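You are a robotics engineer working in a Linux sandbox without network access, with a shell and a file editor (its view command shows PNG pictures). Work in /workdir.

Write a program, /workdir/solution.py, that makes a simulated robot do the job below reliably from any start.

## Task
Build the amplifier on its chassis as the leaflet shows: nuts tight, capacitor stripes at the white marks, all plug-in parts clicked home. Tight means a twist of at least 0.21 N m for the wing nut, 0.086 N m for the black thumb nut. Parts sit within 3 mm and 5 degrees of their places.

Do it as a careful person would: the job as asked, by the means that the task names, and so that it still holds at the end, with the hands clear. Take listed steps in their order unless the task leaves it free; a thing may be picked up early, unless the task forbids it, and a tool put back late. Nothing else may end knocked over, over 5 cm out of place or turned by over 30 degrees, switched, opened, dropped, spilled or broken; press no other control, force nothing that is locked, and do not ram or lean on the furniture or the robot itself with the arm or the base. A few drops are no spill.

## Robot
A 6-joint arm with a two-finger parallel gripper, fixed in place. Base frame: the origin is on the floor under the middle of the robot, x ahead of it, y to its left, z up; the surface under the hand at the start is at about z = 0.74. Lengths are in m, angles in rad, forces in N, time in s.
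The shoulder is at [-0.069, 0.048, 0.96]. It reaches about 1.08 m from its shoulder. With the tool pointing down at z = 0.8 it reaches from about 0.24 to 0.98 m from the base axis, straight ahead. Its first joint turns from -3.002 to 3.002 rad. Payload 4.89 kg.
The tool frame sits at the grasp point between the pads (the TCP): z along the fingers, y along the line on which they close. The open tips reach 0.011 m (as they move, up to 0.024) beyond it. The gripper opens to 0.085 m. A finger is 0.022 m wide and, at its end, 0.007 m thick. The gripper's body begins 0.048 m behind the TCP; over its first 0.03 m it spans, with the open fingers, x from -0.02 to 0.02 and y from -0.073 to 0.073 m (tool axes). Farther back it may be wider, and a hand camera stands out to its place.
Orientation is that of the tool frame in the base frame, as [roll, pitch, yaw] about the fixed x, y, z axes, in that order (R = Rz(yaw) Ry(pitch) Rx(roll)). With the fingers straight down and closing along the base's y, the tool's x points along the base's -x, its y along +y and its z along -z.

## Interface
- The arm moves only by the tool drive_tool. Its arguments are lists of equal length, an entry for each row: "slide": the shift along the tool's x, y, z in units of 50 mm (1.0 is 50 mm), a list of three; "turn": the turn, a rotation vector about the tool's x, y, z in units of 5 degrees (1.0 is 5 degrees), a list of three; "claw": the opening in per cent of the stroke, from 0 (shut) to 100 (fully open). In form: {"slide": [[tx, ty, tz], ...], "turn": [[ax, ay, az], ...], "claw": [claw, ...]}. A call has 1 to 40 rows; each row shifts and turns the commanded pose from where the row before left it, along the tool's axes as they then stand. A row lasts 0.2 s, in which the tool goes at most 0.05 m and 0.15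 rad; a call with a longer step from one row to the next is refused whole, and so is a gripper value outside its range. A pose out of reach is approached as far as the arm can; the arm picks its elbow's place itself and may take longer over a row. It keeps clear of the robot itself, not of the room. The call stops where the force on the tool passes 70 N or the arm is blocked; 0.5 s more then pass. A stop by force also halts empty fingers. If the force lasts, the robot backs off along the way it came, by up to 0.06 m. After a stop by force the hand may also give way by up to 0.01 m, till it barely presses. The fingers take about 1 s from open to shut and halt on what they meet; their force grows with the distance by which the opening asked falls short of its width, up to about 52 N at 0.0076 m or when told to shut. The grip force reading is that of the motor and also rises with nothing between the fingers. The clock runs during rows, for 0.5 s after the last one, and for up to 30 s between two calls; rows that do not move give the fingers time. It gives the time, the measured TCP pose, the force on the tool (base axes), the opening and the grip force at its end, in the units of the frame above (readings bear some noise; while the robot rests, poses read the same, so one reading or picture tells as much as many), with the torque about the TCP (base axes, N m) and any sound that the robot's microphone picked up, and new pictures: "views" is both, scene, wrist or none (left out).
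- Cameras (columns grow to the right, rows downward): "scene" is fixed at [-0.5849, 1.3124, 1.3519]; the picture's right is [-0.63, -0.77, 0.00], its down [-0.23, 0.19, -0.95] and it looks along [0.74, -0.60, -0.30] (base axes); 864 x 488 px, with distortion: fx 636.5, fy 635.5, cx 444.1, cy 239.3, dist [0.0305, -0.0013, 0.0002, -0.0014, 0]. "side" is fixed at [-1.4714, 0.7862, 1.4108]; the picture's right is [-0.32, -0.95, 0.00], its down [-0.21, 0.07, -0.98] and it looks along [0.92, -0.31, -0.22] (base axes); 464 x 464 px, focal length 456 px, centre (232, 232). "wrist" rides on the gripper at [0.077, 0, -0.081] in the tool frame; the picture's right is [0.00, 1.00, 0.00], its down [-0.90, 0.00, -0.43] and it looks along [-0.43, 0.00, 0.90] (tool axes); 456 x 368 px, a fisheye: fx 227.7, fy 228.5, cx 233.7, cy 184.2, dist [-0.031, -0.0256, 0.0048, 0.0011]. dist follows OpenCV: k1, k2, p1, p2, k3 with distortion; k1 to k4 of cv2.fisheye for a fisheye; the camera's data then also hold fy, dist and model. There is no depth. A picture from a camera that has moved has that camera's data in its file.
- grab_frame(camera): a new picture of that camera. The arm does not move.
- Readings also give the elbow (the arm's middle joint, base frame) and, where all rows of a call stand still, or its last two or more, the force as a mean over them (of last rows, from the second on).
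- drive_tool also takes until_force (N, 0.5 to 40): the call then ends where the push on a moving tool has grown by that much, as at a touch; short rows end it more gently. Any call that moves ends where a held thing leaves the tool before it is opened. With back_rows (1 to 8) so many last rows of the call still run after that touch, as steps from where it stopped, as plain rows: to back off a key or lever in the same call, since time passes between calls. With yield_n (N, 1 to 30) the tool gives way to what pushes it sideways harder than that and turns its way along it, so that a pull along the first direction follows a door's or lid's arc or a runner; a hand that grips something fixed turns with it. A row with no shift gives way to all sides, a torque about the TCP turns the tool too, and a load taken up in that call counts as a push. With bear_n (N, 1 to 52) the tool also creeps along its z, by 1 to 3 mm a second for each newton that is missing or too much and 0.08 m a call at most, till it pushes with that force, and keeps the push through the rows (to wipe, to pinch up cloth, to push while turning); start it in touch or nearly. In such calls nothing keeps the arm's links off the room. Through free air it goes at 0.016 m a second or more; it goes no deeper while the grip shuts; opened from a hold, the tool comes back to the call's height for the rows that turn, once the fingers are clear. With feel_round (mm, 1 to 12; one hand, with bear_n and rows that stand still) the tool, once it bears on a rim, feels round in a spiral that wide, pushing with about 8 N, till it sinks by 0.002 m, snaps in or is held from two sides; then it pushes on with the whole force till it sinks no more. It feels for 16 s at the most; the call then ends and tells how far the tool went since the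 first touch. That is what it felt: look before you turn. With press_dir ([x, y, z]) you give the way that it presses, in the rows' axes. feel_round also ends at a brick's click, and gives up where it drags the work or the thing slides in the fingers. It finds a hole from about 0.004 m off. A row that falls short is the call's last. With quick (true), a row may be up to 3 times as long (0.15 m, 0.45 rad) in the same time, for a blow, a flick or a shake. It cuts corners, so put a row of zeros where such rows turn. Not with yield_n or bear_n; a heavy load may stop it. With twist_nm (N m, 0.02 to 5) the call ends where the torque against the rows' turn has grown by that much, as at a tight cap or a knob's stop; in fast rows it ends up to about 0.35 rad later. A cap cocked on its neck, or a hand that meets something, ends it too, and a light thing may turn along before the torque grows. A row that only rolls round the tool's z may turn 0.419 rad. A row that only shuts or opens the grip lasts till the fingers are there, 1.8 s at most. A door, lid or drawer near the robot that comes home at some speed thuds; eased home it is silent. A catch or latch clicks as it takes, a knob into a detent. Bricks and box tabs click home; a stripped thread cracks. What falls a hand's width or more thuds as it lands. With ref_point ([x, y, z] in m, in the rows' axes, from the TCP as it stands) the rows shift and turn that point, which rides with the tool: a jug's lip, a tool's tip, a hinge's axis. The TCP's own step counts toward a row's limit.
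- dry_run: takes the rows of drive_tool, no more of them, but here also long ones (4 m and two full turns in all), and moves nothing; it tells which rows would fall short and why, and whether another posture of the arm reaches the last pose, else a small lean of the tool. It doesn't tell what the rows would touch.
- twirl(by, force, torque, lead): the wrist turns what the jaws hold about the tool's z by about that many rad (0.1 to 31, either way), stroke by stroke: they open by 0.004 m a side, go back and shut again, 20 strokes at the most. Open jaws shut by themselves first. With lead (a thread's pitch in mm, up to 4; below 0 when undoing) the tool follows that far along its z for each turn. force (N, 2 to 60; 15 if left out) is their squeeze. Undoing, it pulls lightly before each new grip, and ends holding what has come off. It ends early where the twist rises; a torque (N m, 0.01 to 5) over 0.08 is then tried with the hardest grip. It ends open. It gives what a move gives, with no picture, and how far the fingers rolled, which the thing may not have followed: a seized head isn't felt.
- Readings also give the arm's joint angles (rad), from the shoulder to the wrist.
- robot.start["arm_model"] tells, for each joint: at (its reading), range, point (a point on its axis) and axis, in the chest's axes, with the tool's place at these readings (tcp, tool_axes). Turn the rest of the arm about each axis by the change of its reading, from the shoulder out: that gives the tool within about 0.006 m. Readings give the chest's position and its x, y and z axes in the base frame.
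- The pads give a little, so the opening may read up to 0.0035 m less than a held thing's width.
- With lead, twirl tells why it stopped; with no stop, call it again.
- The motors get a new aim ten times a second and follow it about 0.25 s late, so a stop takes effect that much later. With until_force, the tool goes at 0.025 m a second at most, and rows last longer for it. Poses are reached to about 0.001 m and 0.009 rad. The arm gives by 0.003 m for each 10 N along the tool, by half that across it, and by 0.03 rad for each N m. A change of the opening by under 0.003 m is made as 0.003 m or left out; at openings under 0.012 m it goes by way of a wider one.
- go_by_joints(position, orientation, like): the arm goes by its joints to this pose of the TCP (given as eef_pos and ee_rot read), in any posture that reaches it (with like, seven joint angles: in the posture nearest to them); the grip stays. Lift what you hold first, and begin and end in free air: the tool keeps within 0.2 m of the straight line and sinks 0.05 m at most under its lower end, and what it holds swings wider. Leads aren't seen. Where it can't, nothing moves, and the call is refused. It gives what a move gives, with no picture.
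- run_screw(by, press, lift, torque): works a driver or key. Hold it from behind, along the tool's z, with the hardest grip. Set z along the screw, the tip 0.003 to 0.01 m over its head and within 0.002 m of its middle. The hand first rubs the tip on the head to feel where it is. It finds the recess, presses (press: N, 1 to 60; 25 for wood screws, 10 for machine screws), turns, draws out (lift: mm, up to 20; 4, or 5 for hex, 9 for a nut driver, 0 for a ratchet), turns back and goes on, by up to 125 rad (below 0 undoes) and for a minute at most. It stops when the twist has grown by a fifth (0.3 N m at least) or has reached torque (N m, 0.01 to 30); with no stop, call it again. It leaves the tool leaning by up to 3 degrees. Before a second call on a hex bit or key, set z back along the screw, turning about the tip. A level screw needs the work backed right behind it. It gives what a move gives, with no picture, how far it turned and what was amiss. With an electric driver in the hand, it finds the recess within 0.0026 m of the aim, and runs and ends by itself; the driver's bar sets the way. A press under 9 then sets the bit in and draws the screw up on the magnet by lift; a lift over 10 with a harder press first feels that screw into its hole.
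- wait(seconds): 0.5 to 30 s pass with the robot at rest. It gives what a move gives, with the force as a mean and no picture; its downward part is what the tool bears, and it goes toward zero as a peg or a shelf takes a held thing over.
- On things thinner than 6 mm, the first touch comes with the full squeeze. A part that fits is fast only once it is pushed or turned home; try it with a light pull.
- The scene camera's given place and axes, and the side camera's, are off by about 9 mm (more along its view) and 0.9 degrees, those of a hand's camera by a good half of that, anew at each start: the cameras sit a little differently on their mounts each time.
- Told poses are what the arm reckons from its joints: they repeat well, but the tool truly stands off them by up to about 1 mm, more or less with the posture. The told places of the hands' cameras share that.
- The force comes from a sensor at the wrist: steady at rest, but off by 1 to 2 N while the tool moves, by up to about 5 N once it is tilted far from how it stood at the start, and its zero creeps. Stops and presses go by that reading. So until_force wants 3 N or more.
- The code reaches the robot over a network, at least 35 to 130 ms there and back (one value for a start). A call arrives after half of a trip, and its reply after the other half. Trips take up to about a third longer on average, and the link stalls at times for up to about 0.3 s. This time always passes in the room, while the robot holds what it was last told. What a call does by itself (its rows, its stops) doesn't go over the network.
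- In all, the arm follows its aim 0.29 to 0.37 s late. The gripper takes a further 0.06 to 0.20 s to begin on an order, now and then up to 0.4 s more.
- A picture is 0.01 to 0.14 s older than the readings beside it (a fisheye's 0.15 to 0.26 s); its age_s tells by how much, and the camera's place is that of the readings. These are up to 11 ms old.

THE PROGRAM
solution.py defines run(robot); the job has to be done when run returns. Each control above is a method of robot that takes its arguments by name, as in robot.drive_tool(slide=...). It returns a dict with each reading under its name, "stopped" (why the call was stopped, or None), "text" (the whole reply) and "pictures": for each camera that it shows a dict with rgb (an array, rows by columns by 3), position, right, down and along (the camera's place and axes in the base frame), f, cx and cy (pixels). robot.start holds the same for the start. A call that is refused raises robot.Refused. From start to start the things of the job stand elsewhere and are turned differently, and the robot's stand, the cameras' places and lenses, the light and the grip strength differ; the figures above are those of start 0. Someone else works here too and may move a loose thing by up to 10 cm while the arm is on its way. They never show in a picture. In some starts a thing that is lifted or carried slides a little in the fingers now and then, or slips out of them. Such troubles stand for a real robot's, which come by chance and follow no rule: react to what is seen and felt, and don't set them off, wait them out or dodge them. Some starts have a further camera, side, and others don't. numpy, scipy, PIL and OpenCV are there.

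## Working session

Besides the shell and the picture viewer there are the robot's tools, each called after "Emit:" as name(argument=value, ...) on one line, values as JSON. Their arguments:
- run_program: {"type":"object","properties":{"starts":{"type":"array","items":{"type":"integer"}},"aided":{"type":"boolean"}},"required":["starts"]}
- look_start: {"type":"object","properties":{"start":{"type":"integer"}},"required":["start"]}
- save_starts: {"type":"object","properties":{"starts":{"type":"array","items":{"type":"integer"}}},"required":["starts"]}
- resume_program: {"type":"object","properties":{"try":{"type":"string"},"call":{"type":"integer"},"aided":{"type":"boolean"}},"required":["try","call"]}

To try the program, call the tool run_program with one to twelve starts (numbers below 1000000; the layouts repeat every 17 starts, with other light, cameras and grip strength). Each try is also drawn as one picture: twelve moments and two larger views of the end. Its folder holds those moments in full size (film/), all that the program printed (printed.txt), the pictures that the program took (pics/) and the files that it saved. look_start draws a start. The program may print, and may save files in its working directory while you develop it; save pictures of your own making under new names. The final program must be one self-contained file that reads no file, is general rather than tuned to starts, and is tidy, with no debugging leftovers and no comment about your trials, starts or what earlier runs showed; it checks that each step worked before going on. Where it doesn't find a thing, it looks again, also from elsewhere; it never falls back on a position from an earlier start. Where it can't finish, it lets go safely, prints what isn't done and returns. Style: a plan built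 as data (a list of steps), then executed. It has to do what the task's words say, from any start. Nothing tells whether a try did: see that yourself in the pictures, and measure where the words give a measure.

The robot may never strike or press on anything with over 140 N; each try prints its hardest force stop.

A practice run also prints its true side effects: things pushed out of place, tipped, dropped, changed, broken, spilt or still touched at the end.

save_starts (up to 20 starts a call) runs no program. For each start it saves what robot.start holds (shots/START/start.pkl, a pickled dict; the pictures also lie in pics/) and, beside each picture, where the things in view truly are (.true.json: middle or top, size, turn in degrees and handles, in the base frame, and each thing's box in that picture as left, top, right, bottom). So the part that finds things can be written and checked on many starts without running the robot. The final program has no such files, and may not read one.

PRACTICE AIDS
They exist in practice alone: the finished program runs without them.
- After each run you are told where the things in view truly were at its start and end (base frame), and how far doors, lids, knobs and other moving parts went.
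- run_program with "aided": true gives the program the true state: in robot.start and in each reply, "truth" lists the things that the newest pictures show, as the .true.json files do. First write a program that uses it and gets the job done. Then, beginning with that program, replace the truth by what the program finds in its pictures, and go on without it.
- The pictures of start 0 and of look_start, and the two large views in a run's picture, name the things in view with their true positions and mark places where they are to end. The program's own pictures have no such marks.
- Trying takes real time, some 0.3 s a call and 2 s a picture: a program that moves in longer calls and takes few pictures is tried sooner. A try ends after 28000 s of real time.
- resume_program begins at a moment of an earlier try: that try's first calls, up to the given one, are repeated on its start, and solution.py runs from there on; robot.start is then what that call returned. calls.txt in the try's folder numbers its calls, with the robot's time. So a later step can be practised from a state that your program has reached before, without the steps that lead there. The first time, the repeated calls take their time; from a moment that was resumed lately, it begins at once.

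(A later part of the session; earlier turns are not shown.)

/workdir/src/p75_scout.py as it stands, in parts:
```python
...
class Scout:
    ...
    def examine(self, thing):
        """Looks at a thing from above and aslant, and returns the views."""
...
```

```bash
cd /workdir; for r in runs/042* runs/048*; do echo -n "$r: "; awk '/== clamp disc/{f=1} f&&/take cost/{printf "%s %s %s %s | ", $9,$10,$11,$4} f&&/hover/{print; exit}' $r/log.txt; echo; done | grep -v '^$' | cut -c1-200; sed -n '150,160p' runs/048_start78/calls.txt | cut -c1-250
```

```text
runs/042_start46: [0.0, 0.0, 1.0] -0.44 | 145    hover [-0.0, -0.0, 0.0] 0.59 gap 0.048 F [-0.6, 0.1, -0.3]
runs/042_start47: [0.0, 0.0, 1.0] -0.44 | 172    hover [-0.0, 0.0, -0.0] 0.60 gap 0.0467 F [0.2, -0.2, -1.6]
runs/042_start48: [0.0, 0.0, 1.0] -0.44 | 144    hover [0.0, 0.2, -0.0] 0.50 gap 0.0463 F [0.9, 0.4, -0.8]
runs/042_start49: [0.0, 0.0, 1.0] -0.44 | 144    hover [-0.1, 0.0, -0.0] 0.55 gap 0.0472 F [-0.3, -0.6, -0.9]
runs/042_start50: [0.0, 0.0, 1.0] -0.44 | 141    hover [0.0, 0.0, -0.0] 0.63 gap 0.0465 F [0.0, 0.3, -1.2]
runs/042_start51: [0.0, 0.0, 1.0] -0.44 | 143    hover [0.1, -0.1, -0.0] 0.48 gap 0.0464 F [0.2, 0.3, -0.4]
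runs/042_start52: [-0.0, 0.0, 3.0] -0.44 | [0.0, 0.0, 1.0] -0.44 | 202    hover [0.1, 0.0, -0.0] 0.46 gap 0.0475 F [-0.4, -0.9, -1.1]
runs/042_start53: [-0.0, 0.0, 3.0] -0.44 | 143    hover [0.2, -0.1, 0.0] 0.32 gap 0.0472 F [-0.6, 0.3, 0.0]
runs/042_start54: [0.0, 0.0, 1.0] -0.44 | 142    hover [0.0, -0.1, -0.0] 0.61 gap 0.048 F [-0.1, 0.1, 0.3]
runs/042_start55: [0.0, 0.0, 1.0] -0.44 | 144    hover [-0.1, 0.0, -0.0] 0.46 gap 0.0481 F [0.6, -0.2, -0.2]
runs/042_start56: [0.0, 0.0, 1.0] -0.44 | 138    hover [0.0, 0.0, -0.0] 0.48 gap 0.0464 F [-0.3, 0.0, -1.2]
runs/042_start57: [0.0, 0.0, 1.0] -0.44 | 143    hover [0.1, -0.0, -0.0] 0.40 gap 0.0464 F [0.5, -0.5, -0.8]
runs/048_start78: [0.0, 0.0, 1.0] -0.44 | [0.0, 0.0, 1.0] -0.44 | [-6.6, 0.0, 2.6] -0.45 | 412    hover [0.0, -0.1, -0.0] 0.55 last 0.31 gap 0.0475 F [0.5, -0.7, -2.8]
runs/048_start79: [0.0, 0.0, 1.0] -0.44 | 163    hover [0.0, -0.0, -0.0] 0.63 last 0.56 gap 0.0481 F [0.1, -1.3, -1.6]
runs/048_start80: 
runs/048_start81: [0.0, 0.0, 1.0] -0.44 | 
runs/048_start82: [0.0, 0.0, 1.0] -0.44 | 158    hover [-0.1, -0.0, -0.0] 0.62 last 0.44 gap 0.0464 F [0.1, 0.6, -0.9]
runs/048_start83: [0.0, 0.0, 1.0] -0.44 | 214    hover [0.0, -0.0, -0.0] 0.56 last 0.55 gap 0.0464 F [-0.4, 0.7, -0.6]
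runs/048_start84: [0.0, 0.0, 1.0] -0.44 | 216    hover [-0.1, 0.0, -0.0] 0.59 last 0.53 gap 0.0467 F [0.5, -0.5, -1.7]
runs/048_start85: [0.0, 0.0, 1.0] -0.44 | 191    hover [0.1, -0.0, -0.0] 0.48 last 0.50 gap 0.0464 F [-0.5, 0.5, -0.9]
runs/048_start86: [0.0, 0.0, 1.0] -0.44 | 161    hover [0.0, -0.0, -0.0] 0.55 last 0.48 gap 0.0476 F [-0.5, -0.2, -0.9]
runs/048_start87: [-0.0, 0.0, 3.0] -0.44 | 166    hover [0.0, -0.0, -0.0] 0.44 last 0.48 gap 0.0472 F [0.5, 0.1, -1.2]
runs/048_start89: [0.0, 0.0, 1.0] -0.44 | 161    hover [0.0, -0.1, -0.0] 0.59 last 0.61 gap 0.048 F [-0.2, 0.3, -1.1]
runs/048_start93: [0.0, 0.0, 1.0] -0.44 | 161    hover [-0.1, 0.1, -0.0] 0.65 last 0.61 gap 0.0472 F [-0.5, 0.4, -0.6]
150 298.4 s drive_tool
151 298.5 s grab_frame
152 299.5 s drive_tool
153 302.5 s drive_tool
154 304.0 s drive_tool
155 305.4 s drive_tool
156 306.7 s drive_tool
157 307.9 s drive_tool
158 311.6 s drive_tool
159 314.7 s drive_tool
160 314.8 s grab_frame
```

```bash
cd /workdir; ls runs/048_start78 | grep '^o01[4-8]'; python - <<'EOF'
import cv2,numpy as np,glob
fs=sorted(glob.glob('/workdir/runs/048_start78/o01[4-8]*'))[:2]+sorted(glob.glob('/workdir/runs/048_start81/o0207*'))
cv2.imwrite('/workdir/pics/a.png',np.vstack([cv2.imread(f) for f in fs]))
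EOF
```

```text
o0149_exclampdisc.jpg
o0168_exclampdisc.jpg
o0187_exclampdisc.jpg
```

```bash
cd /workdir; sec(){ awk -v a=$2 -v b=$3 '$1>=a && $1<=b' runs/048_start$1/log.txt | cut -c1-${4:-190}; }; echo 79; sec 79 345 480;  sec 79 660 740; echo; echo 84; sec 84 240 900
```

```text
79
348    hover [0.0, -0.0, -0.0] 0.61 last 0.58 gap 0.0156 F [-0.8, -2.0, 0.3]
357   sink -0.9:-0 -1.9:-0 -2.7:0 -3.9:0 -4.8:0 -5.5:2 F [-0.3, -2.1, 2.9]
366  examine thumb nut->thumb nut merit 1.05 at [-235.9, 32.7, 7.6] moved [-2.8, 0.1, -0.2] z [1.0, -0.0, 0.0]  | true thumb nut d[0.1, -0.5, 0.0] tilt 90
366  take cost -0.17 lean 30/60 w16 tip [-1.5, 0.0, 11.1]
376    hover [-0.1, 0.1, -0.0] 0.47 last 0.45 gap 0.0143 F [-0.2, -2.1, -0.7]
386   sink -1.0:0 -2.0:1 -3.2:1 -4.0:1 -5.2:1 -5.4:3 F [1.8, -4.5, 4.7]
395  examine thumb nut->thumb nut merit 1.28 at [-235.1, 36.2, 10.0] moved [0.2, 0.8, -0.4] z [-0.0, -0.0, 1.0]  | true thumb nut d[0.2, 0.4, -0.6] tilt 0
395  take cost -1.00 lean 0/0 w16 tip [0.0, 0.0, 3.5]
404    hover [0.1, -0.1, -0.0] 0.63 last 0.58 gap 0.0143 F [-0.2, -1.8, -0.6]
408   hold [0.3, -0.0, -0.0] [-0.0, 0.0, -0.0] 0.38 [1.3, -0.1, -1.0] [0.0, 3.2, 0.0] 0.36 
409   lined up: off [-0.2, 0.4] [-1.4, -4.0, 4.3]
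409   base [0.7, 0.2, 0.0] 0.83
415   sink 7.9:0 6.0:-0 3.6:-0 1.7:0 1.7:4 F [-1.0, -2.6, 4.6]
415 !! Setback: the thumb nut stopped 1.7 mm over its seat.
427   sink -1.4:0 -2.3:0 -3.1:-0 -4.1:0 -5.1:-0 -6.1:-0 -7.2:0 -8.0:0 F [0.1, -1.6, 0.8]
430 == back thumb nut clock 832 real 850
440  examine thumb nut->thumb nut merit 1.31 at [-232.5, 37.4, 10.0] moved [3.0, -1.1, 2.8] z [-0.0, -0.0, 1.0]  | true thumb nut d[-0.4, 0.2, -0.6] tilt 0
440  take cost -1.00 lean 0/0 w16 tip [0.0, 0.0, 3.5]
449    hover [0.0, -0.1, 0.0] 0.65 last 0.57 gap 0.0143 F [-0.1, -1.8, -0.3]
453   hold [0.4, 0.1, 0.1] [0.0, -0.0, 0.0] 0.40 [1.8, 0.0, -1.0] [0.1, 4.5, -0.0] 0.45 | true thumb nut d[-0.5, -0.0, -0.8] tilt 0
454   lined up: off [-0.1, -0.3] [-1.6, -0.0, 4.5]
454   base [-0.2, 0.3, 0.0] 0.78
459   sink 7.5:-0 5.5:-1 4.5:2 4.5:6 F [-1.1, -3.5, 6.9]
463   span [-32.5, 25.0]
666   strokes 56 Q-0.02 Q-0.02 Q-0.04 Q-0.02 Q-0.01 Q-0.12! 0.11 0.13 0.09 0.08 -0.01 -0.00 0.10 0.05 -0.01 -0.01 0.12 0.16 0.20 0.22 0.28 0.24 0.29 0.33 F [0.1, -1.8, 0.9]
666   turned (np.float64(39.2), True) twists [0.01, 0.07, 0.11, 0.09, 0.1, 0.13] 6 gap 0.0148
669 == front thumb nut clock 1180 real 1422
679  enter 3 views thumb nut [(0.4, [-527.3, 108.5, 7.6])] 0s
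679  examine thumb nut->thumb nut merit 0.25 at [-558.6, 96.3, 7.6] moved [0.0, 0.0, 0.0] z [1.0, 0.0, 0.0] DOUBT 
685  enter 3 views thumb nut [(0.3, [-526.8, 107.6, 7.6])] 0s
685  examine thumb nut->thumb nut merit 0.69 at [-545.2, 99.6, 10.0] moved [-18.9, 6.4, 2.4] z [-0.0, 0.0, 1.0] DOUBT 
691  examine thumb nut->thumb nut merit 0.91 at [-551.5, 98.9, 7.6] moved [-23.5, 11.2, 0.0] z [1.0, -0.0, 0.0]  
691 !! Setback: there is no room to grip the thumb nut.
692 == front thumb nut clock 1226 real 1458
702  enter 3 views thumb nut [(0.31, [-677.1, -17.8, 7.6])] 0s
702  examine thumb nut->thumb nut merit 0.46 at [-551.5, 98.9, 7.6] moved [0.0, 0.0, 0.0] z [1.0, -0.0, 0.0] DOUBT 
708  enter 3 views thumb nut [] 0s
708  examine thumb nut->thumb nut merit -0.03 at [-677.1, -17.8, 7.6] moved [0.0, 0.0, 0.0] z [1.0, 0.0, 0.0] DOUBT 
726  enter 9 views thumb nut [(0.5, [-404.5, -132.9, 7.6])] 2s
732  examine thumb nut->thumb nut merit 1.23 at [-405.0, -132.7, 7.6] moved [-0.2, 0.4, -0.0] z [1.0, -0.0, -0.0]  | true thumb nut d[0.4, 0.1, -1.0] tilt 90
732  take cost -0.37 lean 30/60 w16 tip [-1.5, 0.0, 11.1]

84
244  examine wing nut->wing nut merit 0.92 at [-129.1, 135.1, 6.0] moved [-0.1, 0.4, -0.0] z [-0.0, 1.0, -0.0]  | true wing nut d[0.1, 0.9, 0.1] tilt 90
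244  take cost -0.71 lean 0/0 w32 tip [0.0, -5.0, 13.5]
253    hover [0.0, 0.1, -0.0] 0.28 last 0.15 gap 0.0319 F [0.3, -0.3, -1.1]
262   sink -1.1:-0 -2.2:-0 -2.9:0 -4.5:-0 -4.9:0 -4.9:2 F [-0.3, -0.6, 2.3]
271  examine wing nut->wing nut merit 0.94 at [-231.9, 60.5, 6.1] moved [-0.4, 2.3, -0.2] z [-0.3, 1.0, -0.0]  | true wing nut d[-0.4, 0.8, 0.2] tilt 90
271  take cost 1.51 lean 16/0 w16 tip [0.0, -2.5, 8.0]
280    hover [0.0, -0.0, -0.0] 0.30 last 0.16 gap 0.0156 F [0.6, 0.3, -0.9]
289   sink -1.1:-0 -2.2:-0 -3.1:0 -4.3:0 -5.1:0 -5.1:3 F [-0.2, -0.4, 2.2]
298  examine wing nut->wing nut merit 0.86 at [-230.4, 61.1, 6.1] moved [1.4, 0.4, -0.6] z [-0.3, 1.0, 0.0]  | true wing nut d[0.2, 1.3, 0.2] tilt 90
298  take cost 1.50 lean 16/0 w16 tip [0.0, -2.5, 8.0]
307    hover [-0.0, -0.0, -0.0] 0.29 last 0.32 gap 0.0152 F [0.0, 0.2, -0.2]
316   sink -0.8:0 -2.0:-0 -3.1:0 -3.8:0 -4.9:0 -4.9:3 F [-0.2, -0.3, 2.4]
325  examine wing nut->wing nut merit 0.81 at [-229.7, 63.2, 6.1] moved [1.9, 0.5, -0.3] z [-0.3, 1.0, 0.0]  | true wing nut d[0.3, 0.6, 0.2] tilt 90
325  take cost 1.50 lean 16/0 w16 tip [0.0, -2.5, 8.0]
334    hover [-0.0, 0.0, -0.0] 0.26 last 0.32 gap 0.0156 F [-0.2, 0.6, 0.0]
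343   sink -1.0:-0 -2.3:-0 -3.3:-0 -4.1:-0 -4.6:1 -4.9:4 F [-0.4, -0.4, 4.3]
352  examine wing nut->wing nut merit 0.82 at [-230.3, 61.7, 6.1] moved [1.0, 0.8, -0.3] z [-0.3, 1.0, 0.0]  | true wing nut d[-0.2, 1.2, 0.2] tilt 90
352  take cost 1.50 lean 16/0 w16 tip [0.0, -2.5, 8.0]
361   stop: stopped in row 4: the held thing left the tool; the commande [-0.5, 0.6, -0.4] 0.0057
361 !! Setback: the arm stopped: stopped in row 4: the held thing left the tool; the commanded pose is now the measured one.
362 == wing nut clock 781 real 706
372   FALL at [-229.3, 68.5, 75.8] truly [([-244.1, 48.9, 5.9], 90)]
378  examine wing nut->wing nut merit 0.78 at [-244.5, 49.4, 6.1] moved [-0.7, -1.9, -0.0] z [-0.3, 1.0, -0.0]  | true wing nut d[0.5, 0.3, 0.2] tilt 90
378  take cost 1.50 lean 16/0 w16 tip [-0.0, -2.5, 8.0]
387    hover [-0.1, 0.1, -0.0] 0.28 last 0.39 gap 0.0156 F [0.9, -0.4, -1.2]
395   sink -1.2:-0 -2.1:-0 -2.6:0 -3.6:0 -3.8:2 F [-0.1, -0.6, 2.1]
404  examine wing nut->wing nut merit 0.83 at [-229.7, 58.6, 6.1] moved [-1.9, 0.2, -0.6] z [-0.3, 1.0, -0.0]  | true wing nut d[-0.3, 0.5, 0.2] tilt 90
404  take cost 1.50 lean 16/0 w16 tip [-0.0, -2.5, 8.0]
413    hover [-0.1, 0.1, -0.0] 0.26 last 0.36 gap 0.0156 F [0.9, -0.9, -1.3]
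422   sink -1.0:0 -2.2:0 -3.2:0 -4.2:0 -4.6:2 -4.6:5 F [-0.5, -0.5, 5.0]
432  examine wing nut->wing nut merit 0.78 at [-230.5, 57.7, 5.3] moved [-2.3, 0.7, -0.9] z [-0.3, 1.0, -0.0]  | true wing nut d[-0.2, 0.4, -0.5] tilt 90
432  take cost 1.52 lean 3/15 w16 tip [-0.9, 3.4, 8.0]
441    hover [0.1, -0.0, 0.0] 0.35 last 0.25 gap 0.0156 F [0.1, -0.7, -1.0]
452   sink -1.2:-0 -1.9:-0 -3.1:-0 -4.1:-0 -5.2:-0 -6.1:-0 -7.3:-0 -8.2:-0 F [-0.1, 0.2, 0.3]
461  examine wing nut->wing nut merit 0.76 at [-230.6, 58.1, 5.3] moved [-2.7, 1.2, -2.0] z [-0.3, 1.0, -0.0]  | true wing nut d[0.2, 0.5, -0.5] tilt 90
461  take cost 1.53 lean 3/15 w16 tip [-0.9, 3.4, 8.0]
470    hover [-0.0, -0.1, 0.0] 0.33 last 0.27 gap 0.0156 F [0.2, 0.2, -0.8]
473   hold [-0.8, 0.6, 0.1] [-0.0, 0.0, 0.2] 0.20 [-0.4, 0.5, -0.2] [-0.4, 3.5, 0.8] 0.29 | true wing nut d[0.8, 0.5, -0.3] tilt 89
474   lined up: off [-0.5, 0.1] [-0.2, -3.6, 3.4]
474   base [0.1, 0.5, -0.0] 0.38
479   sink 7.2:-0 5.2:0 3.1:-0 0.9:-0 F [-0.5, 0.2, 0.4]
479 !! Setback: the wing nut stopped 0.9 mm over its seat.
489   sink -0.9:-0 -1.9:-0 -2.9:-0 -4.1:-0 -4.6:1 -4.6:3 F [-0.4, -0.5, 2.4]
492 == wing nut clock 1060 real 952
502  examine wing nut->wing nut merit 0.73 at [-230.5, 56.3, 6.1] moved [-1.2, 0.2, 0.7] z [-0.3, 1.0, -0.0]  | true wing nut d[-0.2, 0.3, 0.2] tilt 90
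502  take cost 1.50 lean 16/0 w16 tip [-0.0, -2.5, 8.0]
511    hover [-0.3, 0.0, -0.0] 0.23 last 0.42 gap 0.0156 F [1.2, -0.8, -1.7]
519   sink -1.2:-0 -2.2:-0 -3.1:0 -4.2:0 -4.2:3 F [-0.1, 0.0, 2.1]
528  examine wing nut->wing nut merit 0.80 at [-230.3, 57.7, 6.1] moved [-2.1, 0.3, -0.1] z [-0.3, 1.0, -0.0]  | true wing nut d[0.2, 0.1, 0.2] tilt 90
528  take cost 1.50 lean 16/0 w16 tip [-0.0, -2.5, 8.0]
537    hover [-0.1, 0.2, -0.0] 0.24 last 0.35 gap 0.0156 F [0.4, -0.5, -1.5]
545   sink -0.7:0 -2.0:-0 -3.1:-0 -4.0:0 -4.0:2 F [0.1, -0.4, 2.2]
554  examine wing nut->wing nut merit 0.76 at [-229.9, 58.2, 5.3] moved [-1.4, 0.4, -1.1] z [-0.3, 1.0, -0.0]  | true wing nut d[-0.2, 0.6, -0.6] tilt 90
554  take cost 1.50 lean 2/15 w16 tip [0.9, -3.4, 8.0]
563    hover [-0.0, 0.0, 0.0] 0.34 last 0.22 gap 0.016 F [0.3, -0.7, -0.8]
574   sink -1.0:-0 -2.2:-0 -3.2:-0 -4.0:-0 -5.2:-0 -6.2:-0 -7.0:-1 -8.3:-1 F [0.0, 0.5, 0.0]
583  examine wing nut->wing nut merit 0.79 at [-230.7, 58.2, 5.2] moved [-2.6, 0.8, -2.2] z [-0.3, 1.0, -0.1]  | true wing nut d[-0.3, 0.5, -0.7] tilt 90
583 !! Setback: there is no room to grip the wing nut.
584 == wing nut clock 1279 real 1129
590  examine wing nut->wing nut merit 0.96 at [-230.6, 58.2, 6.1] moved [0.0, -0.1, 0.9] z [-0.3, 1.0, -0.0]  | true wing nut d[-0.2, 0.4, 0.2] tilt 90
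590  take cost 1.50 lean 16/0 w16 tip [-0.0, -2.5, 8.0]
599    hover [-0.1, -0.1, -0.0] 0.36 last 0.34 gap 0.0156 F [0.9, -0.9, -1.6]
600   stop: TEST DROP: the held thing left the tool [0.2, 0.1, -0.4] 0.0486
600 !! Setback: the arm stopped: TEST DROP: the held thing left the tool.
601 == wing nut clock 1326 real 1162
611   FALL at [-230.1, 59.5, 71.8] truly [([-232.2, 58.4, 5.9], 90)]
617  examine wing nut->wing nut merit 0.79 at [-232.8, 59.3, 6.1] moved [0.2, -0.4, -0.0] z [-0.3, 1.0, -0.0]  | true wing nut d[0.9, 0.6, 0.2] tilt 90
617  take cost 1.50 lean 16/0 w16 tip [-0.0, -2.5, 8.0]
626    hover [-0.2, 0.2, -0.0] 0.25 last 0.31 gap 0.0156 F [0.9, -0.9, -1.4]
634   sink -1.0:0 -1.9:0 -2.9:0 -4.0:0 -4.1:3 F [0.2, -0.2, 2.6]
643  examine wing nut->wing nut merit 0.77 at [-230.5, 57.1, 6.1] moved [-2.5, 0.4, -0.2] z [-0.3, 1.0, -0.0]  | true wing nut d[-0.3, 0.3, 0.2] tilt 90
643  take cost 1.50 lean 16/0 w16 tip [-0.0, -2.5, 8.0]
652    hover [-0.1, 0.0, -0.0] 0.25 last 0.45 gap 0.0156 F [1.2, -0.6, -1.8]
661   sink -0.9:-0 -2.0:0 -3.1:0 -4.1:-0 -4.5:2 -4.5:5 F [-0.0, -0.2, 4.9]
671  examine wing nut->wing nut merit 0.82 at [-230.5, 57.6, 6.1] moved [-1.8, 0.5, -0.3] z [-0.3, 1.0, -0.0]  | true wing nut d[0.2, 0.3, 0.2] tilt 90
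671  take cost 1.50 lean 16/0 w16 tip [-0.0, -2.5, 8.0]
680    hover [-0.1, 0.1, -0.0] 0.28 last 0.38 gap 0.016 F [1.4, -0.5, -1.4]
689   sink -1.1:-0 -2.0:-0 -3.2:0 -4.3:-0 -4.7:1 -4.7:3 F [0.2, -0.3, 2.5]
698  examine wing nut->wing nut merit 0.80 at [-230.6, 58.6, 6.1] moved [-0.9, 0.6, -0.4] z [-0.3, 1.0, -0.0]  | true wing nut d[0.1, 0.4, 0.2] tilt 90
698  take cost 1.50 lean 16/0 w16 tip [-0.0, -2.5, 8.0]
707    hover [-0.1, 0.2, -0.0] 0.28 last 0.40 gap 0.0156 F [0.9, -0.7, -1.4]
715   sink -1.0:-0 -1.9:-0 -2.9:-0 -4.1:-0 -4.1:2 F [0.1, -0.3, 2.3]
724  examine wing nut->wing nut merit 0.84 at [-230.4, 57.9, 6.1] moved [-2.0, 0.4, -0.5] z [-0.3, 1.0, -0.0]  | true wing nut d[-0.6, 0.2, 0.2] tilt 90
724  take cost 1.50 lean 16/0 w16 tip [-0.0, -2.5, 8.0]
733    hover [-0.1, 0.1, -0.0] 0.29 last 0.37 gap 0.0156 F [1.1, -0.7, -1.4]
740   sink -0.8:0 -1.7:0 -3.0:0 -3.3:2 F [0.5, -0.1, 1.8]
749  examine wing nut->wing nut merit 0.73 at [-230.6, 58.1, 6.1] moved [-1.4, 0.6, -0.5] z [-0.3, 1.0, -0.0]  | true wing nut d[-0.3, 0.4, 0.2] tilt 90
749  take cost 1.50 lean 16/0 w16 tip [-0.0, -2.5, 8.0]
758    hover [-0.0, 0.1, -0.0] 0.19 last 0.26 gap 0.0156 F [1.0, -0.6, -1.0]
766   sink -1.2:0 -2.2:0 -3.1:0 -4.2:0 -4.4:2 F [-0.1, -0.4, 2.5]
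769 !! Setback: the wing nut cannot be taken so that it fits.
770 == wing nut clock 1708 real 1467
780  examine wing nut->wing nut merit 0.84 at [-230.4, 58.3, 6.1] moved [-1.5, 0.2, -0.5] z [-0.3, 1.0, -0.0]  | true wing nut d[-0.1, 0.2, 0.2] tilt 90
780  take cost 1.50 lean 16/0 w16 tip [-0.0, -2.5, 8.0]
789    hover [-0.2, 0.0, -0.0] 0.33 last 0.37 gap 0.0156 F [0.8, -0.3, -1.4]
798   sink -0.9:0 -1.9:-0 -2.9:0 -3.9:0 -3.9:0 -3.9:3 F [0.2, -0.2, 2.5]
807  examine wing nut->wing nut merit 0.83 at [-230.5, 57.6, 6.1] moved [-1.8, 0.6, -0.4] z [-0.3, 1.0, -0.0]  | true wing nut d[0.1, 0.3, 0.2] tilt 90
807  take cost 1.50 lean 16/0 w16 tip [-0.0, -2.5, 8.0]
816    hover [-0.1, 0.0, -0.0] 0.29 last 0.33 gap 0.0156 F [1.4, -0.3, -1.5]
825   sink -1.1:0 -1.9:-0 -3.0:-0 -4.1:-0 -5.2:-0 -5.3:2 F [0.0, -0.2, 2.3]
834  examine wing nut->wing nut merit 0.76 at [-230.8, 57.9, 5.3] moved [-1.3, 0.6, -0.4] z [-0.3, 1.0, -0.0]  | true wing nut d[0.5, 0.6, -0.6] tilt 90
834  take cost 1.46 lean 2/15 w16 tip [0.9, -3.4, 8.0]
843    hover [0.0, -0.1, 0.0] 0.34 last 0.22 gap 0.016 F [0.4, -0.4, -0.3]
854   sink -1.0:0 -1.9:0 -3.1:0 -4.1:0 -5.1:-0 -6.1:-0 -7.1:-0 -8.1:0 F [0.2, 0.4, 0.7]
863  examine wing nut->wing nut merit 0.72 at [-230.6, 61.0, 5.2] moved [2.1, 0.9, -2.5] z [0.3, 1.0, -0.0]  | true wing nut d[0.6, 0.4, -0.7] tilt 90
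863  take cost 1.48 lean 2/15 w16 tip [-0.9, -3.4, 8.0]
872    hover [0.1, -0.1, 0.0] 0.26 last 0.01 gap 0.0156 F [0.5, -0.1, -0.2]
875   hold [-0.1, 0.5, -0.0] [-0.0, 0.0, -0.3] 0.27 [0.5, 0.4, -0.8] [-0.3, 0.4, -0.8] 0.29 | true wing nut d[0.4, 0.3, -0.6] tilt 89
876   lined up: off [-0.0, -0.2] [-4.1, 1.3, 3.5]
876   base [0.5, 0.4, 0.0] 0.51
882   sink 6.8:-0 5.3:-0 3.3:-0 1.3:-0 0.3:2 F [0.7, -0.5, 1.9]
882 !! Setback: the wing nut stopped 0.3 mm over its seat.
893   sink -0.9:0 -2.0:-0 -3.2:-0 -4.0:-0 -5.3:-0 -5.5:2 -5.5:5 F [-0.4, -0.5, 5.3]
898 !! left: 16 wing nut real 1712
```

```bash
cd /workdir; grep -H -A2 "examine .*->wing nut" runs/0{39,40,41,42,43,44,45,48}*/log.txt | grep -v "^--" | python -c "
import sys,re
L=[l.rstrip() for l in sys.stdin]
for i,l in enumerate(L):
    m=re.search(r'runs/(\w+)/log.txt:(\d+)  examine.*z \[(.*?)\]',l)
    if m and 'DOUBT' not in l and i+2<len(L) and 'take' in L[i+1]:
        z=[float(a) for a in m.group(3).split(',')]
        if abs(z[2])<.5 and 'w32' in L[i+1]: print(m.group(1),m.group(2),z,L[i+1].split('take')[1],'|',L[i+2].split('log.txt')[1][:90])
" | cut -c1-210; diff src_v44/p60_world.py src/p60_world.py | head -60; diff src_v44/p30_models.py src/p30_models.py
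```

```text
039_start3 169 [0.0, 1.0, 0.0]  cost 0.24 lean 60/30 w32 tip [0.0, -5.6, 8.5] | -179    hover [-0.2, 0.1, 0.0] 0.43 gap 0.032 F [2.4, 0.6, -2.8]
040_start44 213 [0.0, 1.0, 0.0]  cost 0.84 lean 45/45 w32 tip [0.0, -3.3, 8.4] | -222    hover [-0.1, -0.1, -0.0] 0.29 gap 0.0319 F [0.2, 0.6, 0.0]
041_start34 164 [-0.0, 1.0, 0.0]  cost -1.00 lean 0/0 w32 tip [0.0, -3.0, 10.8] | -172 !! Setback: the fingers did not close on the wing nut.
041_start34 181 [-0.0, 1.0, -0.0]  cost -1.00 lean 0/0 w32 tip [0.0, -3.0, 10.8] | -189 !! Setback: the fingers did not close on the wing nut.
041_start34 199 [-0.0, 1.0, -0.0]  cost -1.00 lean 0/0 w32 tip [0.0, -3.0, 10.8] | -207 !! Setback: the fingers did not close on the wing nut.
041_start34 217 [-0.0, 1.0, -0.0]  cost -1.00 lean 0/0 w32 tip [0.0, -3.0, 10.8] | -225 !! Setback: the fingers did not close on the wing nut.
041_start36 167 [-0.0, 1.0, 0.0]  cost -0.99 lean 0/0 w32 tip [0.0, -3.0, 10.8] | -175 !! Setback: the fingers did not close on the wing nut.
041_start37 166 [-0.0, 1.0, 0.0]  cost -1.00 lean 0/0 w32 tip [0.0, -3.0, 10.8] | -175    hover [0.1, 0.0, -0.0] 0.34 gap 0.0321 F [-0.2, 0.6, -0.1]
041_start38 167 [0.0, 1.0, -0.0]  cost -1.00 lean 0/0 w32 tip [0.0, 3.0, 10.8] | -176    hover [-0.1, -0.0, -0.0] 0.46 gap 0.0321 F [0.3, -0.3, -0.3]
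041_start39 242 [-0.0, 1.0, 0.0]  cost 0.72 lean 45/45 w32 tip [0.0, 3.3, 8.4] | -251    hover [0.5, -0.3, -0.0] 0.30 gap 0.0319 F [-2.3, 1.1, -2.7]
041_start40 165 [0.0, 1.0, 0.0]  cost 0.96 lean 45/45 w32 tip [0.0, -3.3, 8.4] | -174    hover [0.1, -0.0, -0.0] 0.46 gap 0.032 F [-0.1, -0.3, -1.4]
041_start41 165 [-0.0, 1.0, -0.0]  cost 0.81 lean 45/45 w32 tip [0.0, 3.3, 8.4] | -174    hover [-0.1, -0.1, -0.0] 0.46 gap 0.0318 F [-0.3, 2.2, -0.6]
041_start42 185 [0.0, 1.0, 0.0]  cost -0.99 lean 0/0 w32 tip [0.0, -3.0, 10.8] | -194    hover [-0.1, -0.0, -0.0] 0.29 gap 0.0319 F [0.0, 0.4, -0.1]
041_start42 226 [-0.0, 1.0, -0.0]  cost 0.37 lean 60/30 w32 tip [0.0, 5.6, 8.5] | -234 !! Setback: the fingers did not close on the wing nut.
041_start43 164 [0.0, 1.0, 0.0]  cost 0.84 lean 45/45 w32 tip [0.0, -3.3, 8.4] | -173    hover [-0.1, -0.0, 0.0] 0.44 gap 0.0321 F [-0.1, -1.3, -1.5]
041_start44 168 [0.0, 1.0, 0.0]  cost 0.84 lean 45/45 w32 tip [0.0, -3.3, 8.4] | -177    hover [-0.1, -0.1, 0.0] 0.25 gap 0.0319 F [0.7, 0.5, 0.4]
042_start46 167 [-0.0, 1.0, 0.0]  cost -0.42 lean 15/60 w32 tip [0.0, -2.6, 11.5] | -176    hover [-0.1, -0.1, -0.0] 0.14 gap 0.032 F [-1.3, 0.0, 0.1]
042_start47 194 [-0.0, 1.0, 0.0]  cost -0.35 lean 15/60 w32 tip [0.0, -2.6, 11.5] | -204    hover [0.1, 0.1, -0.0] 0.29 gap 0.032 F [0.8, -0.1, -1.3]
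042_start48 166 [-0.0, 1.0, -0.0]  cost -0.40 lean 15/60 w32 tip [-0.0, 2.6, 11.5] | -175    hover [0.2, -0.0, -0.0] 0.31 gap 0.032 F [1.3, 0.7, -1.2]
042_start49 166 [0.0, 1.0, -0.0]  cost -0.01 lean 15/60 w32 tip [-0.0, -0.7, 12.1] | -175    hover [0.0, -0.1, -0.0] 0.35 gap 0.0321 F [-1.0, -0.7, -0.2]
042_start49 253 [-0.3, 1.0, -0.0]  cost 0.03 lean 15/15 w32 tip [0.5, -1.7, 4.4] | -262 !! Setback: the fingers did not close on the wing nut.
042_start50 163 [0.0, 1.0, -0.0]  cost -0.81 lean 0/0 w32 tip [-0.0, -5.0, 12.2] | -172    hover [-0.0, 0.0, -0.0] 0.26 gap 0.0319 F [-0.2, 0.0, -1.1]
042_start50 188 [-0.3, 1.0, -0.0]  cost -0.05 lean 45/31 w32 tip [-0.6, 2.0, 5.8] | -197    hover [0.0, -0.1, -0.0] 0.44 gap 0.0316 F [-0.4, 2.0, -0.3]
042_start50 294 [0.3, 1.0, -0.0]  cost -0.06 lean 15/61 w32 tip [0.7, 2.5, 11.5] | -302 !! Setback: the fingers did not close on the wing nut.
042_start50 307 [0.3, 1.0, -0.0]  cost -0.06 lean 15/61 w32 tip [0.7, 2.5, 11.5] | -315 !! Setback: the fingers did not close on the wing nut.
042_start51 166 [-0.0, 1.0, 0.0]  cost -0.37 lean 15/60 w32 tip [-0.0, 2.6, 11.5] | -176    hover [0.0, -0.0, -0.0] 0.34 gap 0.0319 F [0.6, -0.6, -0.4]
042_start52 225 [0.0, 1.0, 0.0]  cost -0.42 lean 15/60 w32 tip [-0.0, -2.6, 11.5] | -234    hover [0.1, -0.1, -0.0] 0.31 gap 0.0319 F [-1.0, 0.0, -0.2]
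042_start53 166 [-0.0, 1.0, 0.0]  cost 0.02 lean 30/45 w32 tip [-0.0, 0.2, 7.7] | -175    hover [-0.1, 0.0, 0.0] 0.24 gap 0.032 F [0.3, -0.9, -0.2]
042_start54 164 [-0.0, 1.0, 0.0]  cost -0.19 lean 30/45 w32 tip [0.0, -0.2, 7.7] | -173    hover [-0.3, -0.0, 0.0] 0.19 gap 0.032 F [0.1, -0.8, -2.4]
042_start55 166 [0.0, 1.0, -0.0]  cost -0.33 lean 15/60 w32 tip [-0.0, -2.6, 11.5] | -174 !! Setback: the fingers did not close on the wing nut.
042_start55 233 [-0.3, 1.0, -0.0]  cost -0.11 lean 15/61 w32 tip [0.7, -2.5, 11.5] | -241 !! Setback: the fingers did not close on the wing nut.
042_start55 246 [-0.3, 1.0, -0.0]  cost -0.11 lean 15/61 w32 tip [0.7, -2.5, 11.5] | -254 !! Setback: the fingers did not close on the wing nut.
042_start55 259 [-0.3, 1.0, -0.0]  cost -0.11 lean 15/61 w32 tip [0.7, -2.5, 11.5] | -267 !! Setback: the fingers did not close on the wing nut.
042_start56 161 [-0.0, 1.0, -0.0]  cost -0.38 lean 15/60 w32 tip [0.0, -2.6, 11.5] | -169 !! Setback: the fingers did not close on the wing nut.
042_start56 178 [0.3, 1.0, -0.0]  cost 0.10 lean 15/61 w32 tip [0.1, 0.3, 12.3] | -186 !! Setback: the fingers did not close on the wing nut.
042_start56 216 [-0.3, 1.0, 0.0]  cost -0.17 lean 60/30 w32 tip [-1.0, 3.6, 6.8] | -226    hover [-0.0, 0.2, -0.0] 0.45 gap 0.0316 F [3.2, 2.6, -2.0]
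042_start57 163 [-0.0, 1.0, -0.0]  cost -0.18 lean 30/45 w32 tip [-0.0, 0.2, 7.7] | -172    hover [-0.1, 0.0, -0.0] 0.32 gap 0.032 F [-0.4, 0.0, -0.4]
045_start63 234 [0.0, 1.0, -0.0]  cost 0.06 lean 15/60 w32 tip [-0.0, -2.7, 10.7] | -243    hover [0.1, -0.0, -0.0] 0.32 last 0.44 gap 0.032 F [-0.2, 0.1, -0.9]
045_start63 259 [-0.3, 1.0, 0.0]  cost -0.55 lean 1/1 w32 tip [-1.5, 4.8, 15.5] | -265   stop: stopped in row 1: the held thing left the tool; the commande [0.7, -0.5, 0.8]
045_start63 274 [-0.3, 1.0, -0.0]  cost -0.72 lean 0/0 w32 tip [-1.4, 4.8, 13.5] | -280   stop: stopped in row 1: the held thing left the tool; the commande [0.1, -0.4, 2.1]
045_start64 544 [-0.3, 1.0, 0.0]  cost -0.71 lean 0/0 w32 tip [-1.4, 4.8, 13.5] | -550   stop: stopped in row 1: the held thing left the tool; the commande [0.3, 0.2, 0.9] 
045_start64 557 [-0.3, 1.0, 0.0]  cost -0.71 lean 0/0 w32 tip [-1.4, 4.8, 13.5] | -563   stop: stopped in row 1: the held thing left the tool; the commande [0.3, 0.7, 1.1] 
045_start65 105 [0.0, 1.0, -0.0]  cost -0.03 lean 15/60 w32 tip [-0.0, -2.7, 10.7] | -114    hover [0.1, -0.1, -0.0] 0.25 last 0.31 gap 0.032 F [-0.5, 0.7, 0.5]
045_start66 43 [0.0, 1.0, -0.0]  cost 0.61 lean 15/60 w32 tip [-0.0, -2.7, 10.7] | -52    hover [0.2, 0.0, -0.0] 0.34 last 0.42 gap 0.032 F [-0.1, -0.5, 0.5]
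045_start67 815 [0.0, 1.0, -0.0]  cost -0.70 lean 0/0 w32 tip [-0.0, -5.0, 13.5] | -824    hover [-0.0, -0.1, -0.0] 0.17 last -0.02 gap 0.0319 F [0.2, -0.5, -0.7]
045_start68 895 [-0.0, 1.0, -0.0]  cost 0.01 lean 15/60 w32 tip [0.0, -2.7, 10.7] | -905    hover [0.1, -0.1, -0.0] 0.36 last 0.29 gap 0.032 F [-0.9, -0.5, 0.2]
045_start69 506 [0.0, 1.0, 0.0]  cost 0.35 lean 45/30 w32 tip [-0.0, -2.7, 4.8] | -515    hover [0.1, 0.0, -0.0] 0.39 last 0.50 gap 0.0319 F [-0.9, 1.6, -1.6]
045_start70 304 [0.0, 1.0, -0.0]  cost -0.70 lean 0/0 w32 tip [0.0, 5.0, 13.5] | -313    hover [0.1, -0.0, 0.0] 0.27 last 0.03 gap 0.032 F [-0.2, 0.2, -0.6]
045_start71 829 [-0.0, 1.0, -0.0]  cost -0.71 lean 0/0 w32 tip [-0.0, 5.0, 13.5] | -838    hover [0.0, 0.2, -0.0] 0.29 last 0.28 gap 0.0318 F [0.5, -1.0, -0.6]
045_start71 853 [0.3, 1.0, 0.0]  cost 0.15 lean 45/31 w32 tip [0.5, 1.9, 7.0] | -860   stop: stopped in row 1: the held thing left the tool; the commande [-2.1, -1.2, 1.5
045_start72 508 [-0.0, 1.0, 0.0]  cost 0.02 lean 15/60 w32 tip [-0.0, 2.7, 10.7] | -517    hover [0.2, -0.0, 0.0] 0.23 last 0.26 gap 0.0319 F [-0.7, 0.8, -0.4]
045_start73 596 [-0.0, 1.0, 0.0]  cost -0.01 lean 15/60 w32 tip [0.0, -2.7, 10.7] | -605    hover [-0.0, -0.1, 0.0] 0.35 last 0.25 gap 0.0319 F [-0.2, -0.7, -0.7]
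045_start73 621 [-0.3, 1.0, -0.0]  cost -0.71 lean 0/0 w32 tip [1.4, -4.8, 13.5] | -630    hover [-0.1, 0.0, -0.0] 0.25 last 0.20 gap 0.0312 F [0.9, 0.0, -0.8]
045_start73 649 [-0.3, 1.0, -0.0]  cost 0.20 lean 45/31 w32 tip [0.5, -1.9, 7.0] | -658 !! Setback: the fingers did not close on the wing nut.
045_start73 665 [-0.3, 1.0, -0.0]  cost 0.19 lean 45/31 w32 tip [0.5, -1.9, 7.0] | -673 !! Setback: the fingers did not close on the wing nut.
048_start78 497 [0.0, 1.0, -0.0]  cost 0.05 lean 15/60 w32 tip [0.0, 2.7, 10.7] | -506    hover [-0.1, 0.0, -0.0] 0.26 last 0.24 gap 0.0319 F [0.3, -0.5, -1.4]
048_start82 186 [0.0, 1.0, -0.0]  cost -0.03 lean 15/60 w32 tip [0.0, 2.7, 10.7] | -195    hover [0.1, 0.0, -0.0] 0.39 last 0.33 gap 0.0319 F [1.0, 0.2, 0.9]
048_start83 295 [0.0, 1.0, -0.0]  cost 0.43 lean 15/60 w32 tip [0.0, 2.7, 10.7] | -304    hover [0.0, -0.1, -0.0] 0.29 last 0.23 gap 0.032 F [-0.8, 1.4, -1.5]
048_start84 244 [-0.0, 1.0, -0.0]  cost -0.71 lean 0/0 w32 tip [0.0, -5.0, 13.5] | -253    hover [0.0, 0.1, -0.0] 0.28 last 0.15 gap 0.0319 F [0.3, -0.3, -1.1]
048_start85 220 [-0.0, 1.0, -0.0]  cost 0.00 lean 15/60 w32 tip [0.0, -2.7, 10.7] | -229    hover [0.0, 0.1, -0.0] 0.21 last 0.25 gap 0.032 F [-0.1, 0.2, -1.2]
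048_start86 190 [0.0, 1.0, -0.0]  cost -0.05 lean 15/60 w32 tip [0.0, 2.7, 10.7] | -199    hover [-0.0, -0.1, -0.0] 0.31 last 0.30 gap 0.032 F [0.0, 0.0, 0.5]
048_start87 194 [-0.0, 1.0, 0.0]  cost 1.87 lean 30/45 w32 tip [0.0, 0.1, 6.7] | -203    hover [-0.0, -0.1, -0.0] 0.21 last 0.28 gap 0.032 F [-1.6, 1.2, 0.4]
048_start89 189 [0.0, 1.0, -0.0]  cost -0.06 lean 15/60 w32 tip [0.0, 2.7, 10.7] | -198    hover [-0.1, -0.0, -0.0] 0.36 last 0.30 gap 0.032 F [-0.7, 0.5, -1.1]
048_start93 190 [0.0, 1.0, -0.0]  cost -0.01 lean 15/60 w32 tip [0.0, 2.7, 10.7] | -199    hover [0.0, 0.1, -0.0] 0.33 last 0.12 gap 0.032 F [0.1, -0.1, -0.1]
137c137
<     rolls = (kind.cylinder or kind is WING_NUT) and abs(pose[2, 2]) < 0.9
---
>     rolls = kind.cylinder and abs(pose[2, 2]) < 0.9
199c199,200
<         fit, costs = np.flatnonzero(lowest > self.world.level), np.full(len(places), np.inf)
---
>         floor = thing.kind.lowest(pose) + MM if thing.kind.cradled else self.world.level
>         fit, costs = np.flatnonzero(lowest > floor), np.full(len(places), np.inf)
295c296
<         for share in (1, 5 / 6, 2 / 3, 1 / 2, 1 / 3, 0):
---
>         for share, height in itertools.product((1, 5 / 6, 2 / 3, 1 / 2, 1 / 3, 0), (0, 0.005)):
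297c298,299
<             for move in self.moves(thing, self.resting_places(thing, stance, spot, free)):
---
>             goals = [shift(0, 0, height) @ pose for pose in self.resting_places(thing, stance, spot, free)]
>             for move in self.moves(thing, goals):
30c30,31
<     about x (degrees) from which it rights itself; tumbles: more ways it can rest after a fall.
---
>     about x (degrees) from which it rights itself; tumbles: more ways it can rest after a fall;
>     cradled: what it rests on is as wide as itself, so the fingers have to stay over that.
44a46
>     cradled: bool = False
104c106,107
<      Grip(Z, 16, (-8, -4, 8), (8, 4, 8), least=0.85, cost=2),
---
>      Grip(X, 32, (0, -1.5, 11.5), (0, 1.5, 15.5), least=0.5, cost=2),
>      Grip(Z, 16, (-8, -1.5, 8), (8, 1.5, 8), least=0.8, cost=2),
106,107c109,110
<     (*[Y_UP @ turn(roll * DEG * Z) for roll in (0, -16, 16)], UPRIGHT, INVERTED),
<     twins=2, sure=0.36, tilts=(0, -15, 15))
---
>     (*[Y_UP @ turn(roll * DEG * Z) for roll in (0, -16, 16)], UPRIGHT),
>     twins=2, sure=0.36, tilts=(0, -15, 15), tumbles=(turn(124 * DEG * X), INVERTED))
129c132
<     twins=SPINS, two_ended=True, cylinder=True, rests=(0.01, 0.0), squeeze=0.005)
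---
>     twins=SPINS, two_ended=True, cylinder=True, rests=(0.01, 0.0), squeeze=0.005, cradled=True)
165a169,170
> STAND = Kind('stand of pad and disc', 'wood', [
>     Solid('wood', (138, 60), (0, 8)), *[Solid('wood', 28, (8, 20), (x, 0)) for x in (-42.5, 42.5)]])
```

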